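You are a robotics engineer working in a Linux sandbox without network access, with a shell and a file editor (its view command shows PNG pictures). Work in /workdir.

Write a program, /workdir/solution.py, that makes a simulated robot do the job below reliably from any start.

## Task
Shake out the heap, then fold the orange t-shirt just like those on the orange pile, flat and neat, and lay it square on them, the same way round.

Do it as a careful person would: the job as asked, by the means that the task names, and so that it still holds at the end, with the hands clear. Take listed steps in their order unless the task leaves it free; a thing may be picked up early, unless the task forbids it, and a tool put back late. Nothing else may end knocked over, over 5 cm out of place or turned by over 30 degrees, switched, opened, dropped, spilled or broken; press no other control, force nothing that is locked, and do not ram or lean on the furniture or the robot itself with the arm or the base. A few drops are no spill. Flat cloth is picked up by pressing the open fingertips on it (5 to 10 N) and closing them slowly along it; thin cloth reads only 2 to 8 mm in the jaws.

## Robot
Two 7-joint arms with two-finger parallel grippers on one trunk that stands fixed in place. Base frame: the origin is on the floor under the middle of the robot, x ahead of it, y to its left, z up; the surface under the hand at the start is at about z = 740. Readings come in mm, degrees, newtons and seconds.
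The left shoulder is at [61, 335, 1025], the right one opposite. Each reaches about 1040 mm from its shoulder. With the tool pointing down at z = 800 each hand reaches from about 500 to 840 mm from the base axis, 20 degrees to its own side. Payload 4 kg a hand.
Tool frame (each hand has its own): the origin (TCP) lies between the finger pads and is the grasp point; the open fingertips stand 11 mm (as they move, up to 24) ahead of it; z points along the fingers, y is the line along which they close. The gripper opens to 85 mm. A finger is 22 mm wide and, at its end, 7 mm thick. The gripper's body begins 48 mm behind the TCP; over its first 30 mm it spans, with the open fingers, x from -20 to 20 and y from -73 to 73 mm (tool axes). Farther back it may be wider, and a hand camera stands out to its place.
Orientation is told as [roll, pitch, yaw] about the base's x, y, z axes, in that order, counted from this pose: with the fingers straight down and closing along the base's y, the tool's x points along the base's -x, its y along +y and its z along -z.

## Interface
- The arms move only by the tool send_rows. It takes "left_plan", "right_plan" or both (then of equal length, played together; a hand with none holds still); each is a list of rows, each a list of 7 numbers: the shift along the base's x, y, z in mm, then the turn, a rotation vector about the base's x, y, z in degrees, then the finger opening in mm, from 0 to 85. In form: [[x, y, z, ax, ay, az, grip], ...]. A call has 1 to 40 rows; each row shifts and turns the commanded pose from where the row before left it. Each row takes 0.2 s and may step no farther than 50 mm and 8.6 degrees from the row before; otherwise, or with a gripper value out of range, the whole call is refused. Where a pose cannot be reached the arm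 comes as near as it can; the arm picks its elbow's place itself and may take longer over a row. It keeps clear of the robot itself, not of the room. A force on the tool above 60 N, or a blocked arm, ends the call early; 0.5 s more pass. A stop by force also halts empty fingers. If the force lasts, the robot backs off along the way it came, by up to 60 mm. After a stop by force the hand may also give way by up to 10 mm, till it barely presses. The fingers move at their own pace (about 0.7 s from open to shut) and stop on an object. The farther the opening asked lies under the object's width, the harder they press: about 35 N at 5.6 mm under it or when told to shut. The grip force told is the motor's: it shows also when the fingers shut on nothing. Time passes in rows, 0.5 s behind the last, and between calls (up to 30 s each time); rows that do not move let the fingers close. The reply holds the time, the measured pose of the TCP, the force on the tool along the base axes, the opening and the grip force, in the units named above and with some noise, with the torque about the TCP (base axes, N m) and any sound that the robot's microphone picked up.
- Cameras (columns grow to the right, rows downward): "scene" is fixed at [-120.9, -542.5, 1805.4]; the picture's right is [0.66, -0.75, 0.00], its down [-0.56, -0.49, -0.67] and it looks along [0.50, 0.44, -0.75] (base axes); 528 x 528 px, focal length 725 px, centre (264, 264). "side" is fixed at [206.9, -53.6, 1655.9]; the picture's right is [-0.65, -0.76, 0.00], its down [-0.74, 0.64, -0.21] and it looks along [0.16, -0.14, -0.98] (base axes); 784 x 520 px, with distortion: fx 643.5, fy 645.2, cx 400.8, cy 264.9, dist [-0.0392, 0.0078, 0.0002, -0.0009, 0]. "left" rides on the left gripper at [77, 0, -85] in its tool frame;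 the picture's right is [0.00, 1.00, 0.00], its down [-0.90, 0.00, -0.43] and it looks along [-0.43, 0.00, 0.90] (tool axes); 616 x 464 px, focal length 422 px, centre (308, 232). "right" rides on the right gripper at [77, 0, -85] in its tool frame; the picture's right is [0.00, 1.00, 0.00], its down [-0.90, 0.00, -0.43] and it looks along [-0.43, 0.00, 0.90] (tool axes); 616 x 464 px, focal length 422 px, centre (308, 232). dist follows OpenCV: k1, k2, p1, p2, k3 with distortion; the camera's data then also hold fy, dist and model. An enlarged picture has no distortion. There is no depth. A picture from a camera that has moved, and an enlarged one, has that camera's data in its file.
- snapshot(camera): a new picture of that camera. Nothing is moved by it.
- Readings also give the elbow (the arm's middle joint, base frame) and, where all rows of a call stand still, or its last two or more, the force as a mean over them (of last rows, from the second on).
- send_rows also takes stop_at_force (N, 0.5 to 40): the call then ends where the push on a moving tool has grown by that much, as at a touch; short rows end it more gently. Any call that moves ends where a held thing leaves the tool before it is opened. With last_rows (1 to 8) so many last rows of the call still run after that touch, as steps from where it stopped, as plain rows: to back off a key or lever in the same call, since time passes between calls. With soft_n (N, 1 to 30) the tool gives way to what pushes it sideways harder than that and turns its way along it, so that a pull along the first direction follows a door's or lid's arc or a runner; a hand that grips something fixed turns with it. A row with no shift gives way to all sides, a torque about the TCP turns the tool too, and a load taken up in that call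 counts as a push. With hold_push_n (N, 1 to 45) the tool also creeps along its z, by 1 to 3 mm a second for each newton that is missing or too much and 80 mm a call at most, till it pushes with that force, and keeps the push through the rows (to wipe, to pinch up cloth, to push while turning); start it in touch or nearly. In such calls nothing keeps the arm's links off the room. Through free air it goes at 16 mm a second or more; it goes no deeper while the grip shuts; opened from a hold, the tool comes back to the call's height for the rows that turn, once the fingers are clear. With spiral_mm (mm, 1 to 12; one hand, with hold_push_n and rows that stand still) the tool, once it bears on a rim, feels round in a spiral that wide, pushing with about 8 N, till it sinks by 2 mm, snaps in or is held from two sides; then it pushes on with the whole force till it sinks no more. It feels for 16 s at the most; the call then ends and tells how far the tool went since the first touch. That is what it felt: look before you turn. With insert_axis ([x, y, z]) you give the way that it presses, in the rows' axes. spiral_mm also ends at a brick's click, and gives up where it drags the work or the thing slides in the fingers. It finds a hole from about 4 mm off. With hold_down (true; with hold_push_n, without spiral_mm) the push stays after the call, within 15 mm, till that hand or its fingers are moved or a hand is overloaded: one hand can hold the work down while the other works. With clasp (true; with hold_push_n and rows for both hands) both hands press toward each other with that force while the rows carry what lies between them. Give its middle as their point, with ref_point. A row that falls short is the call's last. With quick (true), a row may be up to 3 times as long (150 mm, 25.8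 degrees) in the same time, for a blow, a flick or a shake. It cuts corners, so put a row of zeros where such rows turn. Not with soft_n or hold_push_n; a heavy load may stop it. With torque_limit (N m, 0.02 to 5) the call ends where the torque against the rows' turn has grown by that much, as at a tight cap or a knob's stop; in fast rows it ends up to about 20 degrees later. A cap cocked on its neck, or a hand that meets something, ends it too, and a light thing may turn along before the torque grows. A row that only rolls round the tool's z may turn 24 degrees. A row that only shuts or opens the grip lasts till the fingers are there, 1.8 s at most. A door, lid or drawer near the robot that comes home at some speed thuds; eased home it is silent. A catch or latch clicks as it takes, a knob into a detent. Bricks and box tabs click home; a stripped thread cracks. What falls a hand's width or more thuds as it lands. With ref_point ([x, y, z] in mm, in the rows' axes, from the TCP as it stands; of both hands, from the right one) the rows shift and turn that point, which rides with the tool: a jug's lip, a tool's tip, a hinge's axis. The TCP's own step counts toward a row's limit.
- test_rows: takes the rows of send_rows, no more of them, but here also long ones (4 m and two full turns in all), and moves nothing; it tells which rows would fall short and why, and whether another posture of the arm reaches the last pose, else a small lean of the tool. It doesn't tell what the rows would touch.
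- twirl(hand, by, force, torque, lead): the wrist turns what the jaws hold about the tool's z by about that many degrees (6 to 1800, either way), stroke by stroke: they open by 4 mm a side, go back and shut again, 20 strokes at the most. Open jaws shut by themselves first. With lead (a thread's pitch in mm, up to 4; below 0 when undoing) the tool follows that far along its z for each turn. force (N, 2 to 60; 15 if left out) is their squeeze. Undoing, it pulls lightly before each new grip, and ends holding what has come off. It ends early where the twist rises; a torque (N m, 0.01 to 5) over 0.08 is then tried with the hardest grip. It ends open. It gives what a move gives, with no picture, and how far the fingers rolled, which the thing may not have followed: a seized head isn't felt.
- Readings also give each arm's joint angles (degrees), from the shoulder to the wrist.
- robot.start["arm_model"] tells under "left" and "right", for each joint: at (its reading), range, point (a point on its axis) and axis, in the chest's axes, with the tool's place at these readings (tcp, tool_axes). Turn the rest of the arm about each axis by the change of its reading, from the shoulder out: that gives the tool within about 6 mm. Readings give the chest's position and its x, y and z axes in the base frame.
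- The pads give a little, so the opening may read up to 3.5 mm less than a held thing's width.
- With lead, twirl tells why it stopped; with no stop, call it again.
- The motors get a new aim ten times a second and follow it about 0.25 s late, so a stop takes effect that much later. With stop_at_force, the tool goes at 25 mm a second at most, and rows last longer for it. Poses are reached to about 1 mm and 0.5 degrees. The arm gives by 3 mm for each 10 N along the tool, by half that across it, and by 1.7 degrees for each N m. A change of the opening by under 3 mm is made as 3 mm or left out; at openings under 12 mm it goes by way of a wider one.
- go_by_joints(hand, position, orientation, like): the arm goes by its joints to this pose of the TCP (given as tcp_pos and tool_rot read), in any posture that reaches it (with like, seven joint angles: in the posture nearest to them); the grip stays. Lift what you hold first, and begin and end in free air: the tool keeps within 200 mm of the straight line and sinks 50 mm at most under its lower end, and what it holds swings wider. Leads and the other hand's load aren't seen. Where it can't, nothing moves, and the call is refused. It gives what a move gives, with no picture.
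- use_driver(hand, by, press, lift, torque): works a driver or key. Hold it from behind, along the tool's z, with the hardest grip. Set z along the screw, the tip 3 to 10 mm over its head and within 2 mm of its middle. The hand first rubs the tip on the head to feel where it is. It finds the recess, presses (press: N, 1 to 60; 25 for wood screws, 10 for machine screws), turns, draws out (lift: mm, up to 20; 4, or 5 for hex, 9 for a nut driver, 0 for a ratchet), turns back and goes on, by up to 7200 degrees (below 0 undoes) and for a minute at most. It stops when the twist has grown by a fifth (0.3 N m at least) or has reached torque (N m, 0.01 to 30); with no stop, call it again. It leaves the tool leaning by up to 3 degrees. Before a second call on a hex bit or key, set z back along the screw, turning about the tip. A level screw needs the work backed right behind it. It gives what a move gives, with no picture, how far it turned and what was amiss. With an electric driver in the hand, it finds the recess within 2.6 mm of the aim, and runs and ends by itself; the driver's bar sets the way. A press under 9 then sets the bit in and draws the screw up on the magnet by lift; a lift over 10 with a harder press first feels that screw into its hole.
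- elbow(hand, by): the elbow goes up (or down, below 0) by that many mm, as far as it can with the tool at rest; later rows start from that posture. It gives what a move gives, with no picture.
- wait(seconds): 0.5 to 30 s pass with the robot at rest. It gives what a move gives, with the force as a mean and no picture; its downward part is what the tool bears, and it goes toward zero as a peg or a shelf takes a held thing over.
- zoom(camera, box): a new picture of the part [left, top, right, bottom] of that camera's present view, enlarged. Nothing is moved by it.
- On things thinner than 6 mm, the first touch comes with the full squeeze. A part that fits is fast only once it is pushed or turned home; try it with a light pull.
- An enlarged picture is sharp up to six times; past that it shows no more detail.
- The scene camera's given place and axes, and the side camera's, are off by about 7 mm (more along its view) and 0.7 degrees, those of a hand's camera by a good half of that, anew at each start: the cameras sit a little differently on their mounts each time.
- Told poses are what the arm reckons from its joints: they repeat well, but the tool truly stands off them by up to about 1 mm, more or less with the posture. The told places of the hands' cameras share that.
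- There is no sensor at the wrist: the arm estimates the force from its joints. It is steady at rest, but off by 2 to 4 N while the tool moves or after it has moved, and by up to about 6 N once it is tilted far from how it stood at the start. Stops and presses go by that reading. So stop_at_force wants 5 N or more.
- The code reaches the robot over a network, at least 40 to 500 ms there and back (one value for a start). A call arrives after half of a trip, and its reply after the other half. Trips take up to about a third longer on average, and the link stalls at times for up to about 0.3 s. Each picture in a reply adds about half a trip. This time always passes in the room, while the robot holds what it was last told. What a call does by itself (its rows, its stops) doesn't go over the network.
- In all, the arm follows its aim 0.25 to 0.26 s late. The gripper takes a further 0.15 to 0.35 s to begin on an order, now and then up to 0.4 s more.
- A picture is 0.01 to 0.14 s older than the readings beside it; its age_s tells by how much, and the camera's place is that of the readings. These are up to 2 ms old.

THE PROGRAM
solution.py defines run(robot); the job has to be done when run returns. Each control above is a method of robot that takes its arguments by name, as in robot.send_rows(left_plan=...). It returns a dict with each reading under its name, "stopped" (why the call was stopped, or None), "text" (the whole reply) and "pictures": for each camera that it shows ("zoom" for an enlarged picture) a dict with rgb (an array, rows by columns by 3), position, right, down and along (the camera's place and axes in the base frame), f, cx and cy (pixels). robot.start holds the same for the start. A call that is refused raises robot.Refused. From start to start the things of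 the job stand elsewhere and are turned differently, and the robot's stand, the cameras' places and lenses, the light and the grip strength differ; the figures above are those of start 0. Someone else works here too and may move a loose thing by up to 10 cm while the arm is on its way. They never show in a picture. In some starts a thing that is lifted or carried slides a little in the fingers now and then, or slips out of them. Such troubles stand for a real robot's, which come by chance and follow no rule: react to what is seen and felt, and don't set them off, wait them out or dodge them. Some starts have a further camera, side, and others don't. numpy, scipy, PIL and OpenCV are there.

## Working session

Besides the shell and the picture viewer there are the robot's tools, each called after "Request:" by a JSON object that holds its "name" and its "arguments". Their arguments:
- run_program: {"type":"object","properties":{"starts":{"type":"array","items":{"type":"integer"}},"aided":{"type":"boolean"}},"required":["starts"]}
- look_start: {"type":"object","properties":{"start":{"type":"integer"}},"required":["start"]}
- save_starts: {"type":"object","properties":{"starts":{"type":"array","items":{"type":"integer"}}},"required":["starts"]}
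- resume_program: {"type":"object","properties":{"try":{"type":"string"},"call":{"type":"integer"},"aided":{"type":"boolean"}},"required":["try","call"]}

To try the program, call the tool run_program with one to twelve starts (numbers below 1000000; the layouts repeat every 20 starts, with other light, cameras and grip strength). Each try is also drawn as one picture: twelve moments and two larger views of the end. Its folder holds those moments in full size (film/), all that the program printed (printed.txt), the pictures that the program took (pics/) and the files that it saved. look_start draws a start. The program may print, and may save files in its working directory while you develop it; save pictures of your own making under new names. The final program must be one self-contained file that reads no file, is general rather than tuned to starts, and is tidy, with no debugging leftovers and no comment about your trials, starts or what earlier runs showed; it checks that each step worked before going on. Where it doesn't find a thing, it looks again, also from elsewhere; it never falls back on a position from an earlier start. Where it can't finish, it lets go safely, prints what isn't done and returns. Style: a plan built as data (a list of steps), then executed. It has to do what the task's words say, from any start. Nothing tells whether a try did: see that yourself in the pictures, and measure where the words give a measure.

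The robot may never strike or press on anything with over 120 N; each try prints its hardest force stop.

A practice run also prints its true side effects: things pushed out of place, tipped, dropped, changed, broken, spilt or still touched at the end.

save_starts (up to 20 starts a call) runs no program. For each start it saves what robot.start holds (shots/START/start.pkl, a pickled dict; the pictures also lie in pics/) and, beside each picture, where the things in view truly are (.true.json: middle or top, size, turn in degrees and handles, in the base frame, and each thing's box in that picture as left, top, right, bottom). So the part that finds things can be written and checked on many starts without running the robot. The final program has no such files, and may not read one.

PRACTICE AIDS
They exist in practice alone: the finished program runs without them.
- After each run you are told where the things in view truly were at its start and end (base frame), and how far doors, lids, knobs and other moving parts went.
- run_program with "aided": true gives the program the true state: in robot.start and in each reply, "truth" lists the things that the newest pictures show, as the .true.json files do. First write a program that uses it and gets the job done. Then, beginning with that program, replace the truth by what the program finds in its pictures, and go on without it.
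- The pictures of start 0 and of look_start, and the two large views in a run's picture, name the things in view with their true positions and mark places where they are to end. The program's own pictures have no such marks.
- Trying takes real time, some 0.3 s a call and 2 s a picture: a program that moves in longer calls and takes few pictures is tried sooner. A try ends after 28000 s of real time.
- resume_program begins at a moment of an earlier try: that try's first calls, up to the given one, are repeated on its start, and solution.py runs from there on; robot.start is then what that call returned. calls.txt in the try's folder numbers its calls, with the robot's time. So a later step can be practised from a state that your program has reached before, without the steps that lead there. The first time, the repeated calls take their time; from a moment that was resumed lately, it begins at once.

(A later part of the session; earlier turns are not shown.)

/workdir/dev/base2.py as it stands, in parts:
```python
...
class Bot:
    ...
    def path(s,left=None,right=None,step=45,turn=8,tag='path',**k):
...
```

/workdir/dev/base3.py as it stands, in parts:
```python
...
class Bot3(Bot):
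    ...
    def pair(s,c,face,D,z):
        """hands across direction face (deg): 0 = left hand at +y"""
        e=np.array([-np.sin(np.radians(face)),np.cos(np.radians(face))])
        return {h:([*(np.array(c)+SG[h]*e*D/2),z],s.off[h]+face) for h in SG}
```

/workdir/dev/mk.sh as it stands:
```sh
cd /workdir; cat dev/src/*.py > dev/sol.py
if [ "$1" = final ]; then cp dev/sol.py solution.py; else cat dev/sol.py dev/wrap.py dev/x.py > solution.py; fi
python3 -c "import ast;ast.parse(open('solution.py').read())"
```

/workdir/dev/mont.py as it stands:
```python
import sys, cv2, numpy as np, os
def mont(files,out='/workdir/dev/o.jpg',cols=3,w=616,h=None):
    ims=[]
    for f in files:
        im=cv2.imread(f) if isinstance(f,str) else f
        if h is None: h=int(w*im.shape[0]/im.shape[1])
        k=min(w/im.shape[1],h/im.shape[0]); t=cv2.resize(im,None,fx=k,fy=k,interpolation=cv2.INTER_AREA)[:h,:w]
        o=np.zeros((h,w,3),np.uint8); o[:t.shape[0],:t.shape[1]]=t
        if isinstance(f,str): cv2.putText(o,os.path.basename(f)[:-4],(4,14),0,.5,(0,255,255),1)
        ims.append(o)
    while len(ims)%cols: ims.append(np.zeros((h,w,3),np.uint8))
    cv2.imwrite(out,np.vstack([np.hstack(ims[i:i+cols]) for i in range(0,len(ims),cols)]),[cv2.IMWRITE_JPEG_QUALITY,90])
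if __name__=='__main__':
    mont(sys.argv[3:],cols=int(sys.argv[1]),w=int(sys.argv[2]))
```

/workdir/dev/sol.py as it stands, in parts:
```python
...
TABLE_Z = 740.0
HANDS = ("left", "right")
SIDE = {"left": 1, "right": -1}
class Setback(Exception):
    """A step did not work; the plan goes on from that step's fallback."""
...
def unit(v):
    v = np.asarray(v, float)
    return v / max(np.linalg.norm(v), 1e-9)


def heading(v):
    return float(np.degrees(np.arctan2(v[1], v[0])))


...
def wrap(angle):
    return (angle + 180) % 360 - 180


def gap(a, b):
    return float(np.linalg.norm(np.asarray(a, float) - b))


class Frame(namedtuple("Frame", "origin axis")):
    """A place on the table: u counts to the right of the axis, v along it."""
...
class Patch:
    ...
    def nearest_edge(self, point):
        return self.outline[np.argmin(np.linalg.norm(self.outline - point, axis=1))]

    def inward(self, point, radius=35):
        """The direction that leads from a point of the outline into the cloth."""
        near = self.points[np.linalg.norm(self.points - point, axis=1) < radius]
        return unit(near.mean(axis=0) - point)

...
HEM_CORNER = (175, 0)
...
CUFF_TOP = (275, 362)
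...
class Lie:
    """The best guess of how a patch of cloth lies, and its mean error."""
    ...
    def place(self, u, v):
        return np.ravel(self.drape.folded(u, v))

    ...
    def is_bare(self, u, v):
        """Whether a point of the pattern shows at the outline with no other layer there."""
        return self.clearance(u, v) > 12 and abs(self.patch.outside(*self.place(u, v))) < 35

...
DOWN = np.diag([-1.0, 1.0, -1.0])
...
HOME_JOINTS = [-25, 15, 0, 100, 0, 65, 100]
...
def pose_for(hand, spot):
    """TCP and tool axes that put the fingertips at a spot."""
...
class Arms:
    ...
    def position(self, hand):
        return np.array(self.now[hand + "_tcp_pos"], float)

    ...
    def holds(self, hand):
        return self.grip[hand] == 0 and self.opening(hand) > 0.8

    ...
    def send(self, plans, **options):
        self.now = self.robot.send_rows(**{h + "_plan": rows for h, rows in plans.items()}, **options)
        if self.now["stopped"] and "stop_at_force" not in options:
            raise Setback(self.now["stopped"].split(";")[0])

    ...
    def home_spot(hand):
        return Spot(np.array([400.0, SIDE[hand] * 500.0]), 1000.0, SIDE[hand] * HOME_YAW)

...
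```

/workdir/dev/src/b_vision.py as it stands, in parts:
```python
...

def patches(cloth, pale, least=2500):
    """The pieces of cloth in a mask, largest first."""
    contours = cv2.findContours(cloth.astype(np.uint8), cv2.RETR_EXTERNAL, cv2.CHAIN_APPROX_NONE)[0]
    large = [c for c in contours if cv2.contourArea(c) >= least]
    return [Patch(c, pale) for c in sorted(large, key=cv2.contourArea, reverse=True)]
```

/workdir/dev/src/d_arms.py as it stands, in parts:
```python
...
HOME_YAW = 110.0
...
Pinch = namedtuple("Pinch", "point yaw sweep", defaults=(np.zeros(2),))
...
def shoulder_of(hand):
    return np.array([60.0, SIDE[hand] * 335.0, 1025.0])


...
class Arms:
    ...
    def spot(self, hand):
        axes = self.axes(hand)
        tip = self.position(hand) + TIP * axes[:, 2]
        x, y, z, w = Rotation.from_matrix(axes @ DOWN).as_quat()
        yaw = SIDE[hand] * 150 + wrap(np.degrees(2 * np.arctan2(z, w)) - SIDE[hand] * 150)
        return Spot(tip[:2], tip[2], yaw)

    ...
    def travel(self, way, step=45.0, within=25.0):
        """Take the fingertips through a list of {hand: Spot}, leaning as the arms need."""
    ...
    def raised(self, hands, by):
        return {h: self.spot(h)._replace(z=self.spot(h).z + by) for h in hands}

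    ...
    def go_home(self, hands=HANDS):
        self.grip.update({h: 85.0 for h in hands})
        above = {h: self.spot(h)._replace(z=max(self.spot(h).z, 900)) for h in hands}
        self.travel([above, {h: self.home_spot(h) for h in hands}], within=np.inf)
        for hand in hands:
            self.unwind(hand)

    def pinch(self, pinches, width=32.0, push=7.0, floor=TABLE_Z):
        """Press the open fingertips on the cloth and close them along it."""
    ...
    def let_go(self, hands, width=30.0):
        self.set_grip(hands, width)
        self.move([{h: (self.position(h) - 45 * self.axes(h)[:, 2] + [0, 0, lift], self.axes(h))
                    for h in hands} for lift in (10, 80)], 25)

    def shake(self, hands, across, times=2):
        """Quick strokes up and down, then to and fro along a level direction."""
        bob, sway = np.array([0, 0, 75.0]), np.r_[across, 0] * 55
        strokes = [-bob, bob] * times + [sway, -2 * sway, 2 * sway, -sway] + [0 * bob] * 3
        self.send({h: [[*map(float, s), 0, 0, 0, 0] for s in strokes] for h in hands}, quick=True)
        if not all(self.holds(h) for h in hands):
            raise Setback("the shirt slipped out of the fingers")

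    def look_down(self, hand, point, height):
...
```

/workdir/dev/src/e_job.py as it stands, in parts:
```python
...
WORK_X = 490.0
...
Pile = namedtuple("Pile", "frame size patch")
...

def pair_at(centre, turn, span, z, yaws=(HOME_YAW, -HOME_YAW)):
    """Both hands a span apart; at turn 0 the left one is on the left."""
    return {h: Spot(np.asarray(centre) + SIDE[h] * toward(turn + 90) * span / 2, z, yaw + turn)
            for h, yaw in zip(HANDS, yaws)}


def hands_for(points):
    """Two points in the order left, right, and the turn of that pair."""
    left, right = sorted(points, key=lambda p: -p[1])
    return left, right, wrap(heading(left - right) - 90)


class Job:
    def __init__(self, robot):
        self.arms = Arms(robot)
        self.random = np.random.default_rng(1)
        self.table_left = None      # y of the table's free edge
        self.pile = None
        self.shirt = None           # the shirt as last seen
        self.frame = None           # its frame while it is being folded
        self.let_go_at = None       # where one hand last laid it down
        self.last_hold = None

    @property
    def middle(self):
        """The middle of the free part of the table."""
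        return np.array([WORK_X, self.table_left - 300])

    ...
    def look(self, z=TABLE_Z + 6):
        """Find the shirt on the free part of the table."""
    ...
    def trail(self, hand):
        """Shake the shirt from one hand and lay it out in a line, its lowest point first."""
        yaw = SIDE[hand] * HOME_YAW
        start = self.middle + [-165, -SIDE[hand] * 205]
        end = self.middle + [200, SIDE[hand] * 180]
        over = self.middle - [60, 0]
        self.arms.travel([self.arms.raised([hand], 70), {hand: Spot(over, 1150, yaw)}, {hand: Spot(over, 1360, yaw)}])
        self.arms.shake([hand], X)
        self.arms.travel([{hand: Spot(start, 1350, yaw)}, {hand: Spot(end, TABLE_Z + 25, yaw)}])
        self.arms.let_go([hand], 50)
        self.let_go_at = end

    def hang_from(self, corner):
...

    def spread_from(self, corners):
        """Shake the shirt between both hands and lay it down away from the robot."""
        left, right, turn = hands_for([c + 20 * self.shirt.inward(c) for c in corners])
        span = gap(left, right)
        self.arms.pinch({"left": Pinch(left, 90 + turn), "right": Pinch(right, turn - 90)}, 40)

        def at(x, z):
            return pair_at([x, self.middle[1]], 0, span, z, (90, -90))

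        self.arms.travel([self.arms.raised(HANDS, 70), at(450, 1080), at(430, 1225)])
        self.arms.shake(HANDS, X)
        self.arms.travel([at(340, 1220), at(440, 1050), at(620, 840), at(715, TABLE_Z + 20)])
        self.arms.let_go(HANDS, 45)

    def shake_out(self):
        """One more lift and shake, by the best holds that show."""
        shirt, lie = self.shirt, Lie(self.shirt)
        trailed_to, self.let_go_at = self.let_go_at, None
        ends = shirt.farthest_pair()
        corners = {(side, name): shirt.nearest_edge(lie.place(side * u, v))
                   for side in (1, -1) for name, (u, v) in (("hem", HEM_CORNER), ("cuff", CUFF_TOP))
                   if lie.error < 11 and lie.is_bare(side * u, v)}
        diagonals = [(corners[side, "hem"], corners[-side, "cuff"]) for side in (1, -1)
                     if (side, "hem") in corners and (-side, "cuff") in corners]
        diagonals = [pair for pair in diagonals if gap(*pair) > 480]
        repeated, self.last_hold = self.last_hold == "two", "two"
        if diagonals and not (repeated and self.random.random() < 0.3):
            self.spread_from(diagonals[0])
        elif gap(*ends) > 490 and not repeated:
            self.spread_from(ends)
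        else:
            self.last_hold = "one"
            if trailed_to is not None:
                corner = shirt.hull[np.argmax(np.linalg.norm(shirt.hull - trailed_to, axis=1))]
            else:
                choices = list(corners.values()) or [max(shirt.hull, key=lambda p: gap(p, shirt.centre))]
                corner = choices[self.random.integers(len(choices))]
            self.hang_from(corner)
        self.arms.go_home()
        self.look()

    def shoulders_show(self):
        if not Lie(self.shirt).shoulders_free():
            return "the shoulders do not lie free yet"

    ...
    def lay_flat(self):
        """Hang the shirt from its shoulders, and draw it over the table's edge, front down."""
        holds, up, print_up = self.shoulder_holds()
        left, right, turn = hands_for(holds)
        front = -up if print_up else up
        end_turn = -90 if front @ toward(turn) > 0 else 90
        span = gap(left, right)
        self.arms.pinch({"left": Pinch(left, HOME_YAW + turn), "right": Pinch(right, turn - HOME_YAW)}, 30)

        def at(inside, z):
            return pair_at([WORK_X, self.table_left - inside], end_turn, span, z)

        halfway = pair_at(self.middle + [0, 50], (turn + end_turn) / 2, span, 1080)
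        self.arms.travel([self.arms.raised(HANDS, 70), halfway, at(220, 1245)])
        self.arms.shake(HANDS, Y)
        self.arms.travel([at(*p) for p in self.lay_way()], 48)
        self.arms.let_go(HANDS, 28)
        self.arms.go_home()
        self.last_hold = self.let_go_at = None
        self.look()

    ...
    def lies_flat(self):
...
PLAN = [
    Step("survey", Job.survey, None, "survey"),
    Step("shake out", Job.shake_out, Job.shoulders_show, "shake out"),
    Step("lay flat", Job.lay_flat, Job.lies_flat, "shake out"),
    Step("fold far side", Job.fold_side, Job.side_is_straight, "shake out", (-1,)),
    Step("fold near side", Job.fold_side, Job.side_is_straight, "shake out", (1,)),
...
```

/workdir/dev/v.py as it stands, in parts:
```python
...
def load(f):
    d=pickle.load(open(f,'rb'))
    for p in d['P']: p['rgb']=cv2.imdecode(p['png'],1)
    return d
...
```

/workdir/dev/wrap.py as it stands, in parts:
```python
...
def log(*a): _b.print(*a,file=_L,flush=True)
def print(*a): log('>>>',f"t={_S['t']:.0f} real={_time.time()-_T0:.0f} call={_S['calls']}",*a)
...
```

View /workdir/dev/o.jpg

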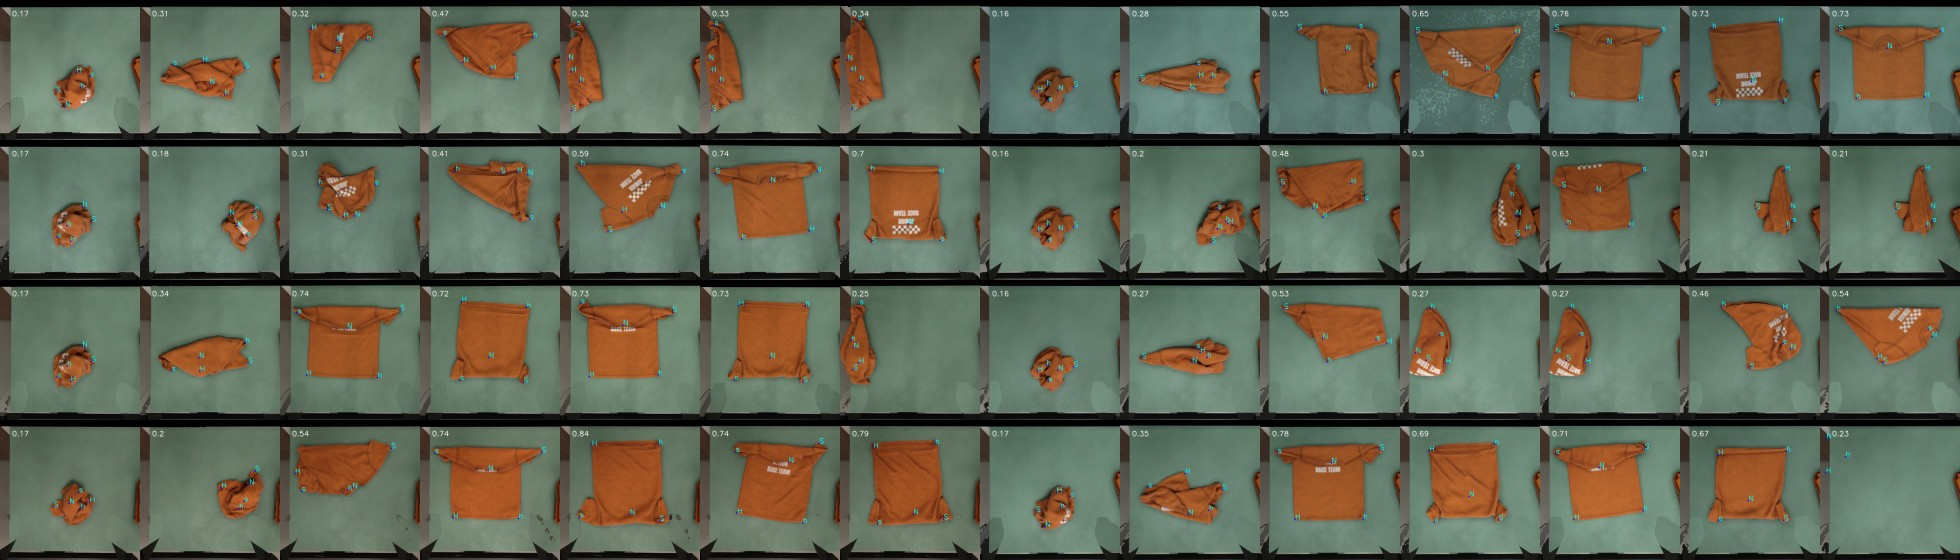

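```bash
cd /workdir; grep -n "" runs/016_start0/log.txt | sed -n '/call=103 shake/,/call=119 shake/p' | cut -c1-260; grep -A3 "stretch" runs/004_start1/log.txt | cut -c1-250 | head -30; python3 - <<'E'
import sys,glob; sys.path.insert(0,'dev')
from mont import mont
import cv2,numpy as np
T=[cv2.imread(f) for s in (0,1,2,3,4,7,8,9,11,14,17,18) for f in sorted(glob.glob(f'runs/004_start{s}/p*hang2.jpg'))[:2]]
mont(T,cols=8,w=240)
E
```

```text
101:>>> t=294 real=833 call=103 shake out: the shoulders do not lie free yet
102:#104  travel<pinch<spread_from<shake_out t=299.7 r=837  | l [684 119 785] [ 0  0 43] F[0.3, 2.0, 0.4] w40.1 j[  1  73 -58  50  56  78  95] | r [ 340 -203  786] [   0    0 -137] F[-1.7, 2.6, 0.8] w40.1 j[ 16  30 -11 131  17  20   1] 
103:#105  pinch<spread_from<shake_out t=301.7 r=845  | l [685 118 768] [ 0  0 43] F[0.3, 1.4, 3.5] w40.1 j[  1  75 -58  50  57  78  94] | r [ 341 -202  764] [   0    0 -137] F[-1.0, -0.9, 0.6] w40.1 j[ 18  33  -9 132  19  15   0] 
104:#106  pinch<spread_from<shake_out t=309.2 r=892  | l [686 118 769] [ 0  0 43] F[0.1, 1.1, 6.1] w4.1 j[  1  74 -58  51  57  77  94] | r [ 341 -202  766] [   0    0 -137] F[0.3, 1.0, 6.7] w3.7 j[ 18  33  -9 132  19  16   0] 
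105:#107  travel<spread_from<shake_out t=313.2 r=917  | l [ 427  174 1243] [-4  2 90] F[0.1, 0.6, -0.2] w3.7 j[-18  21 -71  57  24 110  48] | r [ 428 -298 1245] [  4   1 -90] F[0.8, 1.9, -2.0] w3.7 j[-15   9 -26  61   4 107  81] 
106:#108  shake<spread_from<shake_out t=317.8 r=939  | l [ 426  175 1244] [-4  2 90] F[0.9, 2.0, 1.9] w3.7 j[-18  22 -73  56  24 110  47] | r [ 428 -298 1244] [  4   0 -90] F[-1.3, 1.2, -1.9] w3.7 j[-16   9 -26  61   4 107  81] 
107:#109  travel<spread_from<shake_out t=323.3 r=964  | l [715 174 782] [ 0  0 90] F[-0.1, 0.4, 1.5] w3.7 j[ -1  72 -49  46  48  77  57] | r [ 714 -298  783] [  0   0 -90] F[-1.2, 1.1, -0.6] w3.7 j[ -4  63 -19  53  19  66  78] 
108:#110  set_grip<let_go<spread_from<shake_out t=326.2 r=974  | l [715 174 782] [ 0  0 90] F[0.0, 0.4, 1.7] w44.9 j[ -1  72 -49  46  48  77  57] | r [ 715 -297  782] [  0   0 -90] F[-1.0, 1.3, 0.1] w45.2 j[ -4  63 -19  53  19  66  78] 
109:#111  let_go<spread_from<shake_out t=328.1 r=978  | l [715 173 907] [ 0  0 90] F[0.9, 3.1, 1.5] w44.9 j[  2  65 -49  35  44  90  62] | r [ 714 -297  907] [  0   0 -90] F[0.0, 2.5, -0.7] w45.2 j[ -4  56 -20  44  17  81  80] 
110:#112  travel<go_home<shake_out t=332.0 r=981  | l [ 400  501 1022] [  0   0 110] F[1.3, 0.7, 1.1] w84.7 j[-77  28 -74  96  27  77  68] | r [ 400 -500 1022] [   0    0 -110] F[0.9, -0.1, -0.7] w85.3 j[-53  14 -32  97   8  71  88] 
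111:#113 go_by_joints unwind<go_home<shake_out t=336.1 r=982  | l [ 400  500 1023] [  0   0 110] F[-0.9, 0.5, 0.2] w84.7 j[-28  12  -2  98   0  71  96] 
112:#114  travel<look_down<look_down<look<shake_out t=339.4 r=983  | l [ 428  239 1172] [  0   0 150] F[0.8, 2.2, 0.8] w84.7 j[  3  10 -14  73   2  97  14] 
113:#115  look_down<look_down<look<shake_out t=341.5 r=984  | l [ 455  -22 1269] [   0   25 -180] F[0.3, 1.6, 0.2] w84.7 j[ 45  23 -17  42  28 101 -51] 
114:#117  set_grip<look_down<look_down<look<shake_out t=343.7 r=986  | l [ 456  -21 1269] [   0   25 -180] F[0.7, 1.3, 0.7] w0.0 j[ 45  22 -17  43  28 100 -51] 
115:TRUTH 10 shake_out call=118 {'centre': [603.0, -48.0, 750.0], 'own_corners': [[728.0, 218.0, 742.0], [570.0, 30.0, 742.0], [726.0, -315.0, 748.0], [443.0, 71.0, 741.0]], 'neck': [476.0, -181.0, 744.0], 'lies_open': 0.56, 'top_z': 785.0, 'corners': [[426.0,
116:#119  travel<look<shake_out t=347.8 r=989  | l [ 430  187 1042] [  0   0 130] F[1.1, 1.0, 1.7] w85.3 j[  1  15 -26  92   7  75  22] 
117:>>> t=348 real=989 call=119 shake out: the shoulders do not lie free yet
#39 stretch t=82.2 real=277 stopped in row 4 (right hand): the force on the tool changed by as muc | l [430.3, 163.7, 1227.9] [ 0 20 90] F[0.7, -2.0, -1.4] w5.7 j[-28  16 -56  64  -5  98  64] | r [430.0, -164.6, 1226.6] [  0  20 -90] F[-2.8, 0.8, -0.
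#40 relax t=83.1 real=281  | l [430.3, 160.7, 1230.3] [ 0 20 90] F[0.1, -1.0, -1.5] w5.7 j[-28  16 -56  64  -5  98  63] | r [429.6, -159.8, 1229.6] [  0  20 -90] F[-1.8, -1.0, -0.4] w6.1 j[-16  13 -36  64 -11  99  69] 
#41 shake t=86.8 real=302  | l [430.2, 159.7, 1229.9] [ 0 20 90] F[0.0, -0.9, -0.5] w5.2 j[-27  16 -56  64  -4  98  63] | r [429.6, -159.4, 1229.4] [  0  20 -90] F[-0.7, 0.4, -1.0] w6.3 j[-16  13 -36  64 -12  99  69] 
TRUTH hang 318.3027109239276 {'name': 'orange t-shirt', 'centre': [414.0, -86.0, 1107.0], 'corners': [[432.0, 175.0, 1214.0], [314.0, -189.0, 916.0], [477.0, -222.0, 1155.0], [432.0, 175.0, 1214.0]], 'top_z': 1234.0, 'own_corners': [[365.0, -181.0, 8
--
#63 stretch t=131.4 real=449  | l [430.6, 259.9, 1229.7] [ 0 20 90] F[0.4, -0.6, -0.2] w4.0 j[-44  16 -56  64  -7 103  77] | r [428.9, -260.0, 1230.7] [  0  20 -90] F[-0.9, -2.0, -0.2] w6.7 j[-30  11 -33  65 -14 104  84] 
#64 relax t=132.3 real=452  | l [429.6, 255.3, 1230.5] [ 0 20 90] F[-0.4, 0.3, -0.5] w4.0 j[-44  15 -56  65  -7 102  77] | r [430.2, -254.7, 1229.6] [  0  20 -90] F[-1.1, -4.0, 1.1] w6.7 j[-29  12 -33  65 -14 104  84] 
#65 shake t=136.1 real=472  | l [430.1, 254.6, 1230.4] [ 0 20 90] F[-0.4, 0.2, -0.3] w4.0 j[-45  16 -58  65  -6 102  76] | r [430.2, -254.8, 1230.0] [  0  20 -90] F[0.1, -1.4, -1.2] w6.7 j[-31  12 -35  65 -14 104  83] 
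TRUTH hang 509.9037410905984 {'name': 'orange t-shirt', 'centre': [421.0, -19.0, 1094.0], 'corners': [[429.0, -263.0, 1209.0], [433.0, -265.0, 1217.0], [430.0, 263.0, 1217.0], [430.0, 263.0, 1217.0]], 'top_z': 1234.0, 'own_corners': [[430.0, -229.0, 
--
#87 stretch t=185.0 real=615  | l [429.7, 259.6, 1229.5] [ 0 20 90] F[-1.0, -0.4, -1.0] w4.0 j[-42  15 -53  65  -8 103  79] | r [428.9, -260.0, 1230.7] [  0  20 -90] F[-1.6, 1.1, -0.6] w3.1 j[-34  12 -39  65 -12 104  82] 
#88 relax t=185.8 real=620  | l [429.6, 254.8, 1230.8] [ 0 20 90] F[-1.0, 0.9, -1.2] w4.0 j[-42  15 -53  64  -8 103  78] | r [429.5, -254.9, 1230.5] [  0  20 -90] F[-2.0, -1.3, 0.2] w3.1 j[-34  12 -40  65 -13 103  82] 
#89 shake t=189.6 real=644  | l [429.7, 254.9, 1230.8] [ 0 20 90] F[-1.4, -0.7, -0.8] w4.0 j[-44  16 -57  64  -7 103  76] | r [429.4, -254.7, 1230.0] [  0  20 -90] F[0.2, -2.2, -1.8] w3.1 j[-35  12 -42  65 -12 103  82] 
TRUTH hang 509.6020015357909 {'name': 'orange t-shirt', 'centre': [417.0, 7.0, 1094.0], 'corners': [[427.0, -266.0, 1203.0], [430.0, -266.0, 1209.0], [431.0, 270.0, 1219.0], [426.0, 270.0, 1214.0]], 'top_z': 1234.0, 'own_corners': [[376.0, -147.0, 86
--
#112 stretch t=237.3 real=810 stopped in row 5 (right hand): the force on the tool changed by as muc | l [428.8, 182.5, 1228.0] [ 0 20 90] F[-0.9, -4.0, -0.1] w2.3 j[-19  12 -34  65 -13 100  73] | r [428.8, -182.7, 1228.1] [  0  20 -90] F[-0.6, 1.4, 
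#113 relax t=238.3 real=813  | l [429.7, 178.4, 1229.7] [ 0 20 90] F[-0.9, -2.2, 1.1] w2.3 j[-18  12 -34  65 -13 100  72] | r [430.7, -178.0, 1229.6] [  0  20 -90] F[-1.3, -1.6, -0.8] w3.1 j[-26  14 -47  64  -8 100  68] 
#114 shake t=241.9 real=829  | l [429.6, 178.1, 1229.9] [ 0 20 90] F[-0.4, -2.4, -1.2] w2.3 j[-18  12 -33  65 -13 100  72] | r [430.6, -178.0, 1229.9] [  0  20 -90] F[0.5, 1.1, -2.2] w3.1 j[-26  14 -48  64  -8  99  68] 
TRUTH hang 355.2000136911279 {'name': 'orange t-shirt', 'centre': [417.0, -10.0, 981.0], 'corners': [[376.0, 181.0, 828.0], [398.0, -212.0, 843.0], [430.0, -186.0, 848.0], [430.0, 183.0, 1200.0]], 'top_z': 1232.0, 'own_corners': [[431.0, -184.0, 1221
--
#137 stretch t=294.1 real=985  | l [430.8, 260.1, 1229.7] [ 0 20 90] F[-0.5, -1.0, -0.4] w2.7 j[-41  14 -51  64  -9 103  79] | r [429.2, -258.6, 1230.1] [  0  20 -90] F[-1.4, -1.0, -1.7] w3.6 j[-19  10 -17  66 -18 105  87] 
#138 relax t=294.9 real=988  | l [429.4, 253.7, 1230.2] [ 0 20 90] F[0.0, -1.3, -1.8] w2.7 j[-40  14 -51  65  -9 103  78] | r [430.2, -254.4, 1229.6] [  0  20 -90] F[-1.0, -2.7, -0.1] w3.6 j[-18  10 -17  66 -18 104  87] 
#139 shake t=298.6 real=1002  | l [429.3, 253.7, 1230.5] [ 0 20 90] F[-0.9, -0.1, -0.8] w2.7 j[-41  15 -52  65  -9 103  78] | r [429.9, -254.3, 1229.9] [  0  20 -90] F[-1.0, -1.8, -0.2] w3.6 j[-18  10 -17  66 -18 105  86] 
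TRUTH hang 508.70262193283736 {'name': 'orange t-shirt', 'centre': [421.0, 1.0, 1078.0], 'corners': [[423.0, 256.0, 1200.0], [429.0, -252.0, 1206.0], [429.0, -252.0, 1206.0], [428.0, 261.0, 1206.0]], 'top_z': 1228.0, 'own_corners': [[371.0, -166.0, 8
```

View /workdir/dev/o.jpg

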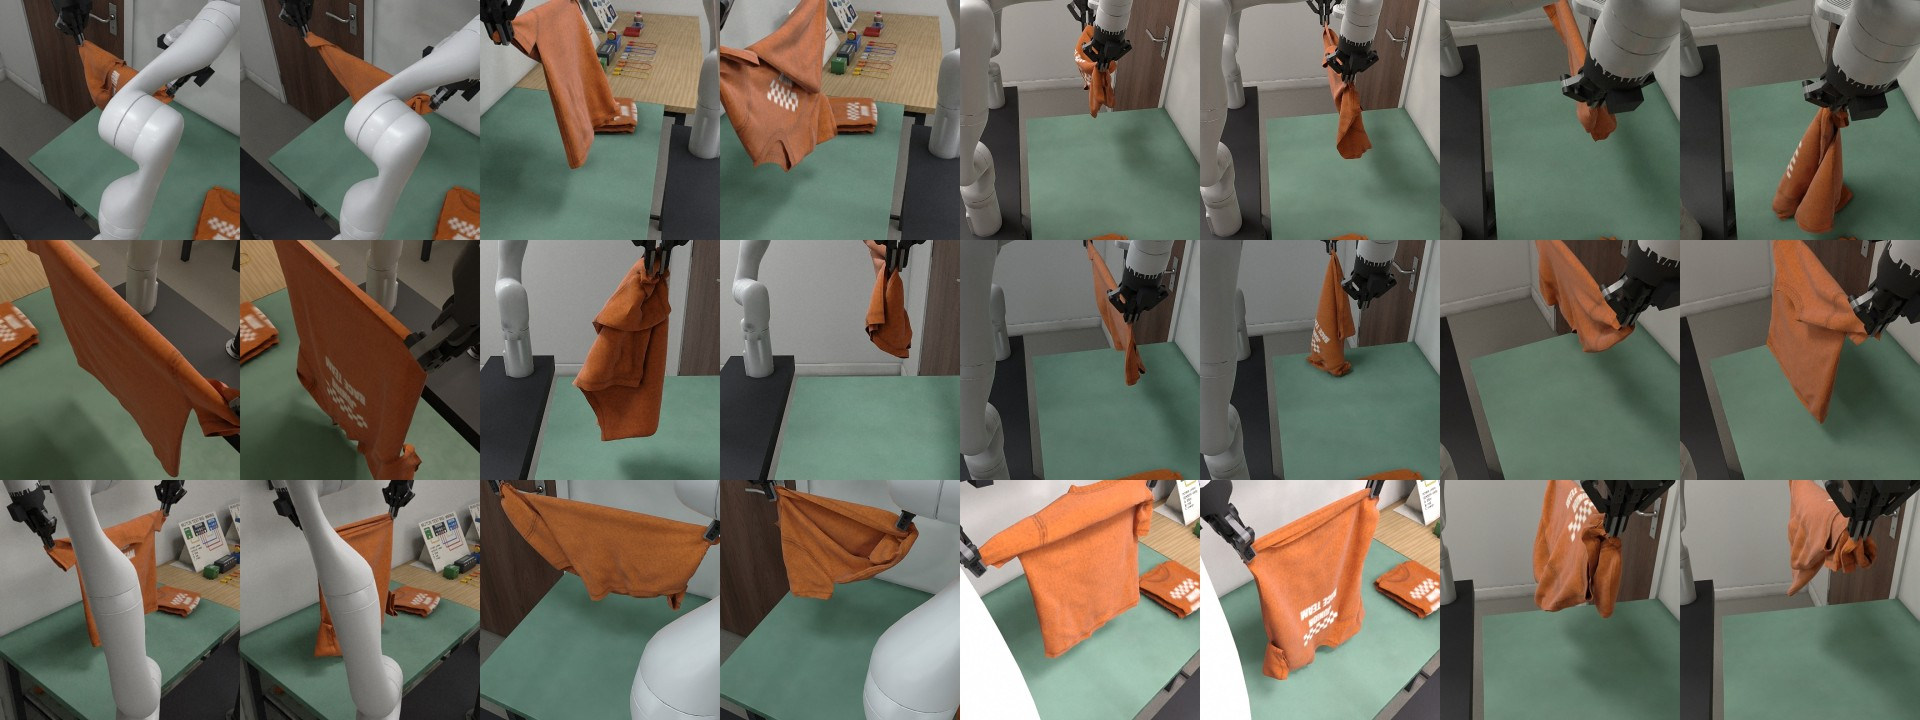

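```bash
cd /workdir; cat > dev/x.py <<'E'
def _run(R):
    A=Arms(R)
    def rd(tag): 
        L=A.now; log('S',tag,round(gap(A.position('left'),A.position('right')),1),L['left_force'],L['right_force'],L['left_wrist_torque'],L['right_wrist_torque'],L['left_grip_width'],L['right_grip_width'])
    for i in range(2):
        A.send({h:[[0]*7]*4 for h in HANDS}); rd('still')
    for i in range(18):
        A.send({h:[[0,SIDE[h]*4.,0,0,0,0,0]]+[[0]*7]*3 for h in HANDS}); rd(i)
        if i%3==0: cv2.imwrite(f's{i:02d}.jpg',R.snapshot(camera='scene')['pictures']['scene']['rgb'][:,:,::-1])
        if not all(A.holds(h) for h in HANDS): break
E
bash dev/mk.sh
```

```text
(no output)
```

Request:
{"name": "resume_program", "arguments": {"try": "016_start0", "call": 108, "aided": true}}

```text
start 0: the program ran to its end; ended at 350 s after 26 calls; force stops 0; side effects: club tee is still touched; picture: runs/017_start0/film.png
truly, at the start (base frame, mm): orange t-shirt middle [418.0, -88.0, 775.0], its own corners (two of the hem, then the upper outer ends) [[499.0, -92.0, 742.0], [423.0, -111.0, 741.0], [401.0, 10.0, 741.0], [479.0, -161.0, 743.0]], the middle of its top edge [327.0, -35.0, 741.0], 17% lying open; folded orange t-shirt middle [473.0, -492.0, 771.0], turned -75.0 degrees; folded orange t-shirt middle [483.0, -479.0, 750.0], turned -77.0 degrees
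truly, at the end (base frame, mm): orange t-shirt middle [432.0, -45.0, 1154.0], its own corners (two of the hem, then the upper outer ends) [[426.0, 284.0, 1223.0], [458.0, 10.0, 1083.0], [429.0, -384.0, 1228.0], [417.0, 56.0, 956.0]], the middle of its top edge [429.0, -184.0, 1038.0], 15% lying open
truly, parts that move: door lever turns from 0 (shut) to 40 (open) degrees: -0 at the start, -0 to -0 on the way, -0 at the end
t 349.7
```

```bash
cd /workdir; d=$(ls -d runs/017*); grep '^S' $d/log.txt; python3 dev/mont.py 6 300 $d/s*.jpg
```

```text
S still 473.5 [0.9, 1.9, 1.8] [-1.5, 1.2, -2.1] [-0.26, 0.24, -0.34] [-0.07, -0.28, -0.18] 3.7 3.7
S still 473.5 [0.9, 1.9, 1.9] [-1.6, 1.2, -1.9] [-0.26, 0.23, -0.34] [-0.07, -0.3, -0.17] 3.7 3.7
S 0 480.5 [1.1, 1.4, 1.9] [0.4, 2.1, -1.8] [-0.38, 0.12, -0.04] [-0.15, 0.02, -0.15] 3.7 3.7
S 1 488.9 [0.6, 1.6, 2.2] [-2.0, 1.1, 0.2] [-0.34, 0.33, -0.23] [0.02, -0.29, 0.04] 3.7 3.7
S 2 497.3 [0.9, 1.5, 1.4] [-0.9, 3.2, -2.6] [-0.36, 0.44, -0.2] [-0.35, -0.16, 0.04] 3.7 3.7
S 3 505.7 [0.5, 1.0, 0.4] [1.1, 0.6, -0.5] [-0.25, 0.09, -0.23] [-0.03, 0.2, 0.18] 3.7 3.7
S 4 512.7 [0.0, 1.8, 0.8] [0.5, 2.4, 0.5] [-0.07, -0.02, -0.23] [-0.31, 0.2, 0.1] 3.7 3.7
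S 5 521.2 [0.3, 0.6, 0.8] [0.9, 1.8, -0.2] [-0.3, 0.14, -0.12] [-0.24, 0.28, -0.04] 3.7 3.7
S 6 529.2 [0.7, 0.3, 1.1] [0.2, 2.4, 0.5] [-0.17, 0.2, -0.03] [-0.23, 0.16, 0.03] 3.7 3.7
S 7 536.7 [0.4, -0.1, 0.6] [-1.2, 3.5, -0.8] [-0.28, 0.14, -0.23] [-0.21, -0.15, 0.04] 3.7 3.7
S 8 543.7 [0.6, -1.5, -0.4] [1.1, 2.4, -1.9] [0.02, 0.13, -0.2] [-0.02, 0.14, 0.13] 3.7 3.7
S 9 552.7 [0.0, -2.2, 0.3] [-0.4, 2.1, -0.9] [-0.28, 0.08, -0.18] [0.09, -0.21, 0.06] 3.7 3.7
S 10 560.0 [0.0, -2.6, 0.4] [0.7, 3.5, -1.8] [-0.15, 0.14, -0.21] [-0.03, 0.08, -0.01] 3.7 3.7
S 11 567.2 [1.2, -3.4, 0.3] [-0.1, 4.0, -2.0] [-0.19, 0.25, -0.18] [-0.09, -0.09, -0.08] 3.7 3.7
S 12 575.0 [0.4, -3.6, 0.9] [-0.2, 5.3, -1.2] [-0.11, 0.09, -0.33] [-0.19, -0.09, -0.07] 3.7 3.7
S 13 582.3 [0.0, -4.8, 0.7] [-0.6, 6.9, -1.5] [-0.23, 0.11, -0.12] [-0.15, -0.15, -0.01] 3.7 3.7
S 14 588.7 [-0.1, -6.8, 0.4] [0.7, 7.0, -0.4] [-0.25, 0.24, -0.48] [-0.08, 0.0, 0.01] 3.7 3.7
S 15 595.8 [0.6, -6.6, 0.7] [-0.3, 6.6, -0.9] [-0.26, 0.37, -0.13] [0.25, -0.32, 0.14] 3.7 3.7
S 16 602.7 [0.0, -7.1, 0.0] [-0.3, 9.1, -2.2] [-0.18, 0.08, -0.19] [-0.05, -0.14, -0.05] 3.7 3.7
S 17 609.4 [0.3, -7.8, 0.2] [-1.2, 10.0, 0.8] [-0.28, 0.1, -0.23] [0.22, -0.34, 0.07] 3.7 3.7
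```

```bash
cd /workdir; python3 - <<'E'
p='dev/src/d_arms.py'; s=open(p).read()
s=s.replace('''    def shake(self, hands, across, times=2):
        """Quick strokes up and down, then to and fro along a level direction."""
        bob, sway = np.array([0, 0, 75.0]), np.r_[across, 0] * 55
        strokes = [-bob, bob] * times + [sway, -2 * sway, 2 * sway, -sway] + [0 * bob] * 3
        self.send({h: [[*map(float, s), 0, 0, 0, 0] for s in strokes] for h in hands}, quick=True)
        if not all(self.holds(h) for h in hands):
            raise Setback("the shirt slipped out of the fingers")
''','''    def check_hold(self, hands):
        if not all(self.holds(h) for h in hands):
            raise Setback("the shirt slipped out of the fingers")

    def shake(self, hands, across, times=2):
        """Quick strokes up and down, then to and fro along a level direction."""
        bob, sway = np.array([0, 0, 75.0]), np.r_[across, 0] * 55
        strokes = [-bob, bob] * times + [sway, -2 * sway, 2 * sway, -sway] + [0 * bob] * 3
        self.send({h: [[*map(float, s), 0, 0, 0, 0] for s in strokes] for h in hands}, quick=True)
        self.check_hold(hands)

    def span(self):
        return gap(self.spot("left").point, self.spot("right").point)

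    def pull_taut(self, longest):
        """Part the hands step by step until the cloth between them begins to pull."""
        apart = unit(self.position("left") - self.position("right"))
        pulls = []
        while self.span() < longest:
            self.send({h: [[*map(float, apart * SIDE[h] * 6), 0, 0, 0, 0]] for h in HANDS})
            self.check_hold(HANDS)
            pulls.append(np.subtract(self.now["right_force"], self.now["left_force"]) @ apart / 2)
            slack = np.clip(np.median(pulls[:3]), -1.0, 0.8)
            if pulls[-1] > slack + 2.8 or (len(pulls) > 1 and np.mean(pulls[-2:]) > slack + 1.7):
                break
        return self.span()
''')
open(p,'w').write(s)

p='dev/src/e_job.py'; s=open(p).read()
a=s.index('def hands_for(points):'); b=s.index('class Job:')
s=s[:a]+'''def hands_for(points):
    """Two points in the order left, right, and the turn of that pair; the arms do not cross."""
    def turn_of(pair):
        return wrap(heading(pair[0] - pair[1]) - 90)

    def reach(pair):
        return max(gap(p, shoulder_of(h)[:2]) for h, p in zip(HANDS, pair)) + 8 * max(abs(turn_of(pair)) - 90, 0)

    left, right = min((points, points[::-1]), key=reach)
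    return left, right, turn_of((left, right))


def yaws_for(*turns):
    """Hand yaws, counted from the pair's turn, that keep the wrists in range through these turns."""
    return 90 if min(turns) > -50 else 270, -90 if max(turns) < 50 else -270


'''+s[b:]
a=s.index('    def spread_from(self, corners):'); b=s.index('    def shoulders_show(self):')
s=s[:a]+'''    def spread_from(self, corners):
        """Shake the shirt out between both hands and lay it down away from the robot."""
        left, right, turn = hands_for([c + 22 * self.shirt.inward(c) for c in corners])
        yaws, span = yaws_for(turn, 0), 0.94 * gap(left, right)
        self.arms.pinch({"left": Pinch(left, yaws[0] + turn), "right": Pinch(right, yaws[1] + turn)}, 40)

        def at(x, z):
            return pair_at([x, self.middle[1] - 10], 0, span, z, yaws)

        halfway = pair_at((left + right) / 4 + self.middle / 2, turn / 2, span, 950, yaws)
        self.arms.travel([self.arms.raised(HANDS, 70), halfway, at(450, 1100), at(430, 1225)])
        self.arms.shake(HANDS, X, 1)
        span = 0.97 * self.arms.pull_taut(575)
        self.arms.travel([at(430, 1225)])
        self.arms.shake(HANDS, X)
        self.arms.travel([at(340, 1220), at(440, 1050), at(620, 840), at(715, TABLE_Z + 20)])
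        self.arms.check_hold(HANDS)
        self.arms.let_go(HANDS, 45)
        self.let_go_at = [spot.point for spot in at(715, 0).values()]

    def next_holds(self):
        """Opposite corners where the pattern shows them; else two far corners other than the last two."""
        shirt, lie = self.shirt, Lie(self.shirt)
        corners = cv2.approxPolyDP(shirt.hull.astype(np.float32), 14, True)[:, 0].astype(float)
        pairs = [(gap(a, b), a, b) for i, a in enumerate(corners) for b in corners[:i]]
        for side in (1, -1):
            diagonal = [(side * HEM_CORNER[0], HEM_CORNER[1]), (-side * CUFF_TOP[0], CUFF_TOP[1])]
            if lie.error < 11 and all(lie.is_bare(*p) for p in diagonal):
                a, b = (shirt.nearest_edge(lie.place(*p)) for p in diagonal)
                pairs.append((gap(a, b) + 200, a, b))

        def merit(pair):
            again = all(any(gap(p, old) < 90 for old in self.let_go_at) for p in pair[1:])
            return pair[0] - 400 * again + self.random.normal(0, 12)

        return max(pairs, key=merit)[1:]

    def shake_out(self):
        """One more lift and shake, by the best holds that show."""
        holds, self.let_go_at = self.next_holds(), []
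        if gap(*holds) > 290:
            self.spread_from(holds)
        else:
            self.hang_from(max(holds, key=lambda p: gap(p, self.shirt.centre) + self.random.normal(0, 10)))
        self.arms.go_home()
        self.look()

'''+s[b:]
s=s.replace('''        self.let_go_at = None       # where one hand last laid it down
        self.last_hold = None
''','''        self.let_go_at = []         # where the hands last laid it down
''')
s=s.replace('''        self.arms.let_go([hand], 50)
        self.let_go_at = end
''','''        self.arms.let_go([hand], 50)
''')
s=s.replace("        self.last_hold = self.let_go_at = None\n","        self.let_go_at = []\n")
s=s.replace('            self.last_hold = "one"\n','')
s=s.replace('''        span = gap(left, right)
        self.arms.pinch({"left": Pinch(left, HOME_YAW + turn), "right": Pinch(right, turn - HOME_YAW)}, 30)

        def at(inside, z):
            return pair_at([WORK_X, self.table_left - inside], end_turn, span, z)

        halfway = pair_at(self.middle + [0, 50], (turn + end_turn) / 2, span, 1080)
''','''        yaws, span = yaws_for(turn, end_turn), gap(left, right)
        self.arms.pinch({"left": Pinch(left, yaws[0] + turn), "right": Pinch(right, yaws[1] + turn)}, 30)

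        def at(inside, z):
            return pair_at([WORK_X, self.table_left - inside], end_turn, span, z, yaws)

        halfway = pair_at(self.middle + [0, 50], (turn + end_turn) / 2, span, 1080, yaws)
''')
s=s.replace('''def pair_at(centre, turn, span, z, yaws=(HOME_YAW, -HOME_YAW)):''','''def pair_at(centre, turn, span, z, yaws):''')
open(p,'w').write(s)
E
grep -n "last_hold\|farthest_pair" dev/src/*.py; sed -n 1,60p dev/e5.py
```

```text
dev/src/b_vision.py:75:    def farthest_pair(self):
def K(b): return np.array(b.truth['own_corners']+[b.truth['neck']])[:,:2]
def tug(b,tg,to):
    b.pinch(tg,w=30)
    b.carry([{h:([*tg[h][0],760],tg[h][1]) for h in tg},{h:([*to[h],757],tg[h][1]) for h in tg},{h:([*to[h],748],tg[h][1]) for h in tg}],step=15,tag='tug')
    b.release(tg); b.home()
def run(robot):
    b=Bot3(robot); b.yc=yc=0
    b.snap('side')
    A=np.array
    tug(b,dict(left=(A([632.,192]),0),right=(A([343.,180]),-180)),dict(left=[637,196],right=[322,194]))
    tug(b,dict(left=(A([280.,-118]),180),right=(A([708.,-128]),0)),dict(left=[232,-140],right=[727,-140]))
    b.look('flat')
```

```bash
cd /workdir; python3 - <<'E'
p='dev/src/e_job.py'; s=open(p).read()
s=s.replace('''    return 90 if min(turns) > -50 else 270, -90 if max(turns) < 50 else -270
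''','''    def fitting(own):
        return 90 if min(own) > -50 else 270 if max(own) < 30 else HOME_YAW

    return fitting(turns), -fitting(np.negative(turns))
''')
open(p,'w').write(s)
p='dev/src/b_vision.py'; s=open(p).read()
a=s.index("\n    def farthest_pair"); b=s.index("\n\ndef patches")
s=s[:a]+s[b:]
open(p,'w').write(s)
E
cat > dev/x.py <<'E'
MOST_STEPS=12
def prepare(R):
    k=int(abs(R.start['left_tcp_pos'][0]*10+R.start['right_tcp_pos'][2]*10))%2
    log('VARIANT',k)
    if k: Job.lay_way=lambda s:[(0,1235),(20,1170),(120,1090),(260,960),(420,800),(490,TABLE_Z+10)]
E
bash dev/mk.sh
cat > dev/fake.py <<'E'
# offline smoke test: a kinematics-free stand-in robot that replays saved looks
import sys; sys.argv=['']
exec(open('/workdir/dev/v.py').read().split("if __name__")[0])
class Fake:
    class Refused(Exception): pass
    def __init__(s):
        s.p={h:pose_for(h,Arms.home_spot(h)) for h in HANDS}; s.g={h:85 for h in HANDS}; s.start=s.rd(); s.n=0
    def rd(s):
        d=dict(stopped=None,t=0,text='')
        for h in HANDS:
            d[h+'_tcp_pos']=list(s.p[h][0]); d[h+'_tool_rot']=list(Rotation.from_matrix(s.p[h][1]@DOWN).as_euler('xyz',degrees=True))
            d[h+'_grip_width']=max(s.g[h],3.5); d[h+'_force']=[0,0,0]; d[h+'_joint angles']=HOME_JOINTS
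        return d
    def send_rows(s,**k):
        s.n+=1
        for h in HANDS:
            rows=k.get(h+'_plan') or []
            assert len(rows)<=40
            for r in rows:
                m=3 if k.get('quick') else 1
                assert np.linalg.norm(r[:3])<=50*m and np.linalg.norm(r[3:6])<=8.6*m and 0<=r[6]<=85,r
                s.p[h]=(s.p[h][0]+r[:3],Rotation.from_rotvec(r[3:6],degrees=True).as_matrix()@s.p[h][1]); s.g[h]=r[6]
        return s.rd()
    def go_by_joints(s,hand,position,orientation,like):
        s.p[hand]=(np.array(position),globals()['orientation'](*orientation)); return s.rd()
    def wait(s,seconds): return s.rd()
def fake_job(d):
    J=shirt(d); K=Job(Fake()); K.table_left,K.frame,K.shirt=J.table_left,J.frame,J.shirt
    if d['est']: K.pile=Pile(Frame(*d['est'][0]),d['est'][1],None)
    K.look=lambda *a:None; K.find_pile=lambda:None
    return K
E
python3 - <<'E'
exec(open('/workdir/dev/fake.py').read())
for f in sorted(glob.glob('runs/016_start[04]/L*.pkl'))[3::2]:
    d=load(f)
    if d['hand']!='left' or not d['est']: continue
    J=fake_job(d); H=J.next_holds(); print(f[-28:],H,round(gap(*H)),round(hands_for(H)[2])); J.shake_out(); J.lay_flat(); J.lies_flat()
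    for st in PLAN[3:6]:
        try: st.action(J,*st.args); st.check(J,*st.args)
        except Exception as e: print('  ',st.name,repr(e))
E
```

```text
ns/016_start0/L04_survey.pkl (array([ 524., -160.]), array([321., -21.])) 246 56
   fold near side ValueError('cannot convert float NaN to integer')
016_start0/L06_shake_out.pkl (array([704., 140.]), array([ 393., -228.])) 482 -40
016_start0/L08_shake_out.pkl (array([709., 132.]), array([ 350., -162.])) 464 -51
016_start0/L10_shake_out.pkl (array([ 729., -315.]), array([725., 223.])) 538 0
016_start0/L12_shake_out.pkl (array([ 646., -320.]), array([715., 204.])) 529 -8
016_start0/L14_shake_out.pkl (array([724., 133.]), array([ 437., -156.])) 407 -45
016_start4/L05_shake_out.pkl (array([700., 191.]), array([ 429., -128.])) 419 -40
016_start4/L07_shake_out.pkl (array([385., -64.]), array([677., 198.])) 392 -48
016_start4/L09_shake_out.pkl (array([704., 178.]), array([ 463., -176.])) 428 -34
016_start4/L11_shake_out.pkl (array([719., 174.]), array([ 339., -183.])) 521 -47
016_start4/L13_shake_out.pkl (array([702., 188.]), array([ 387., -216.])) 512 -38
016_start4/L15_shake_out.pkl (array([706., 188.]), array([ 391., -180.])) 484 -41
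```

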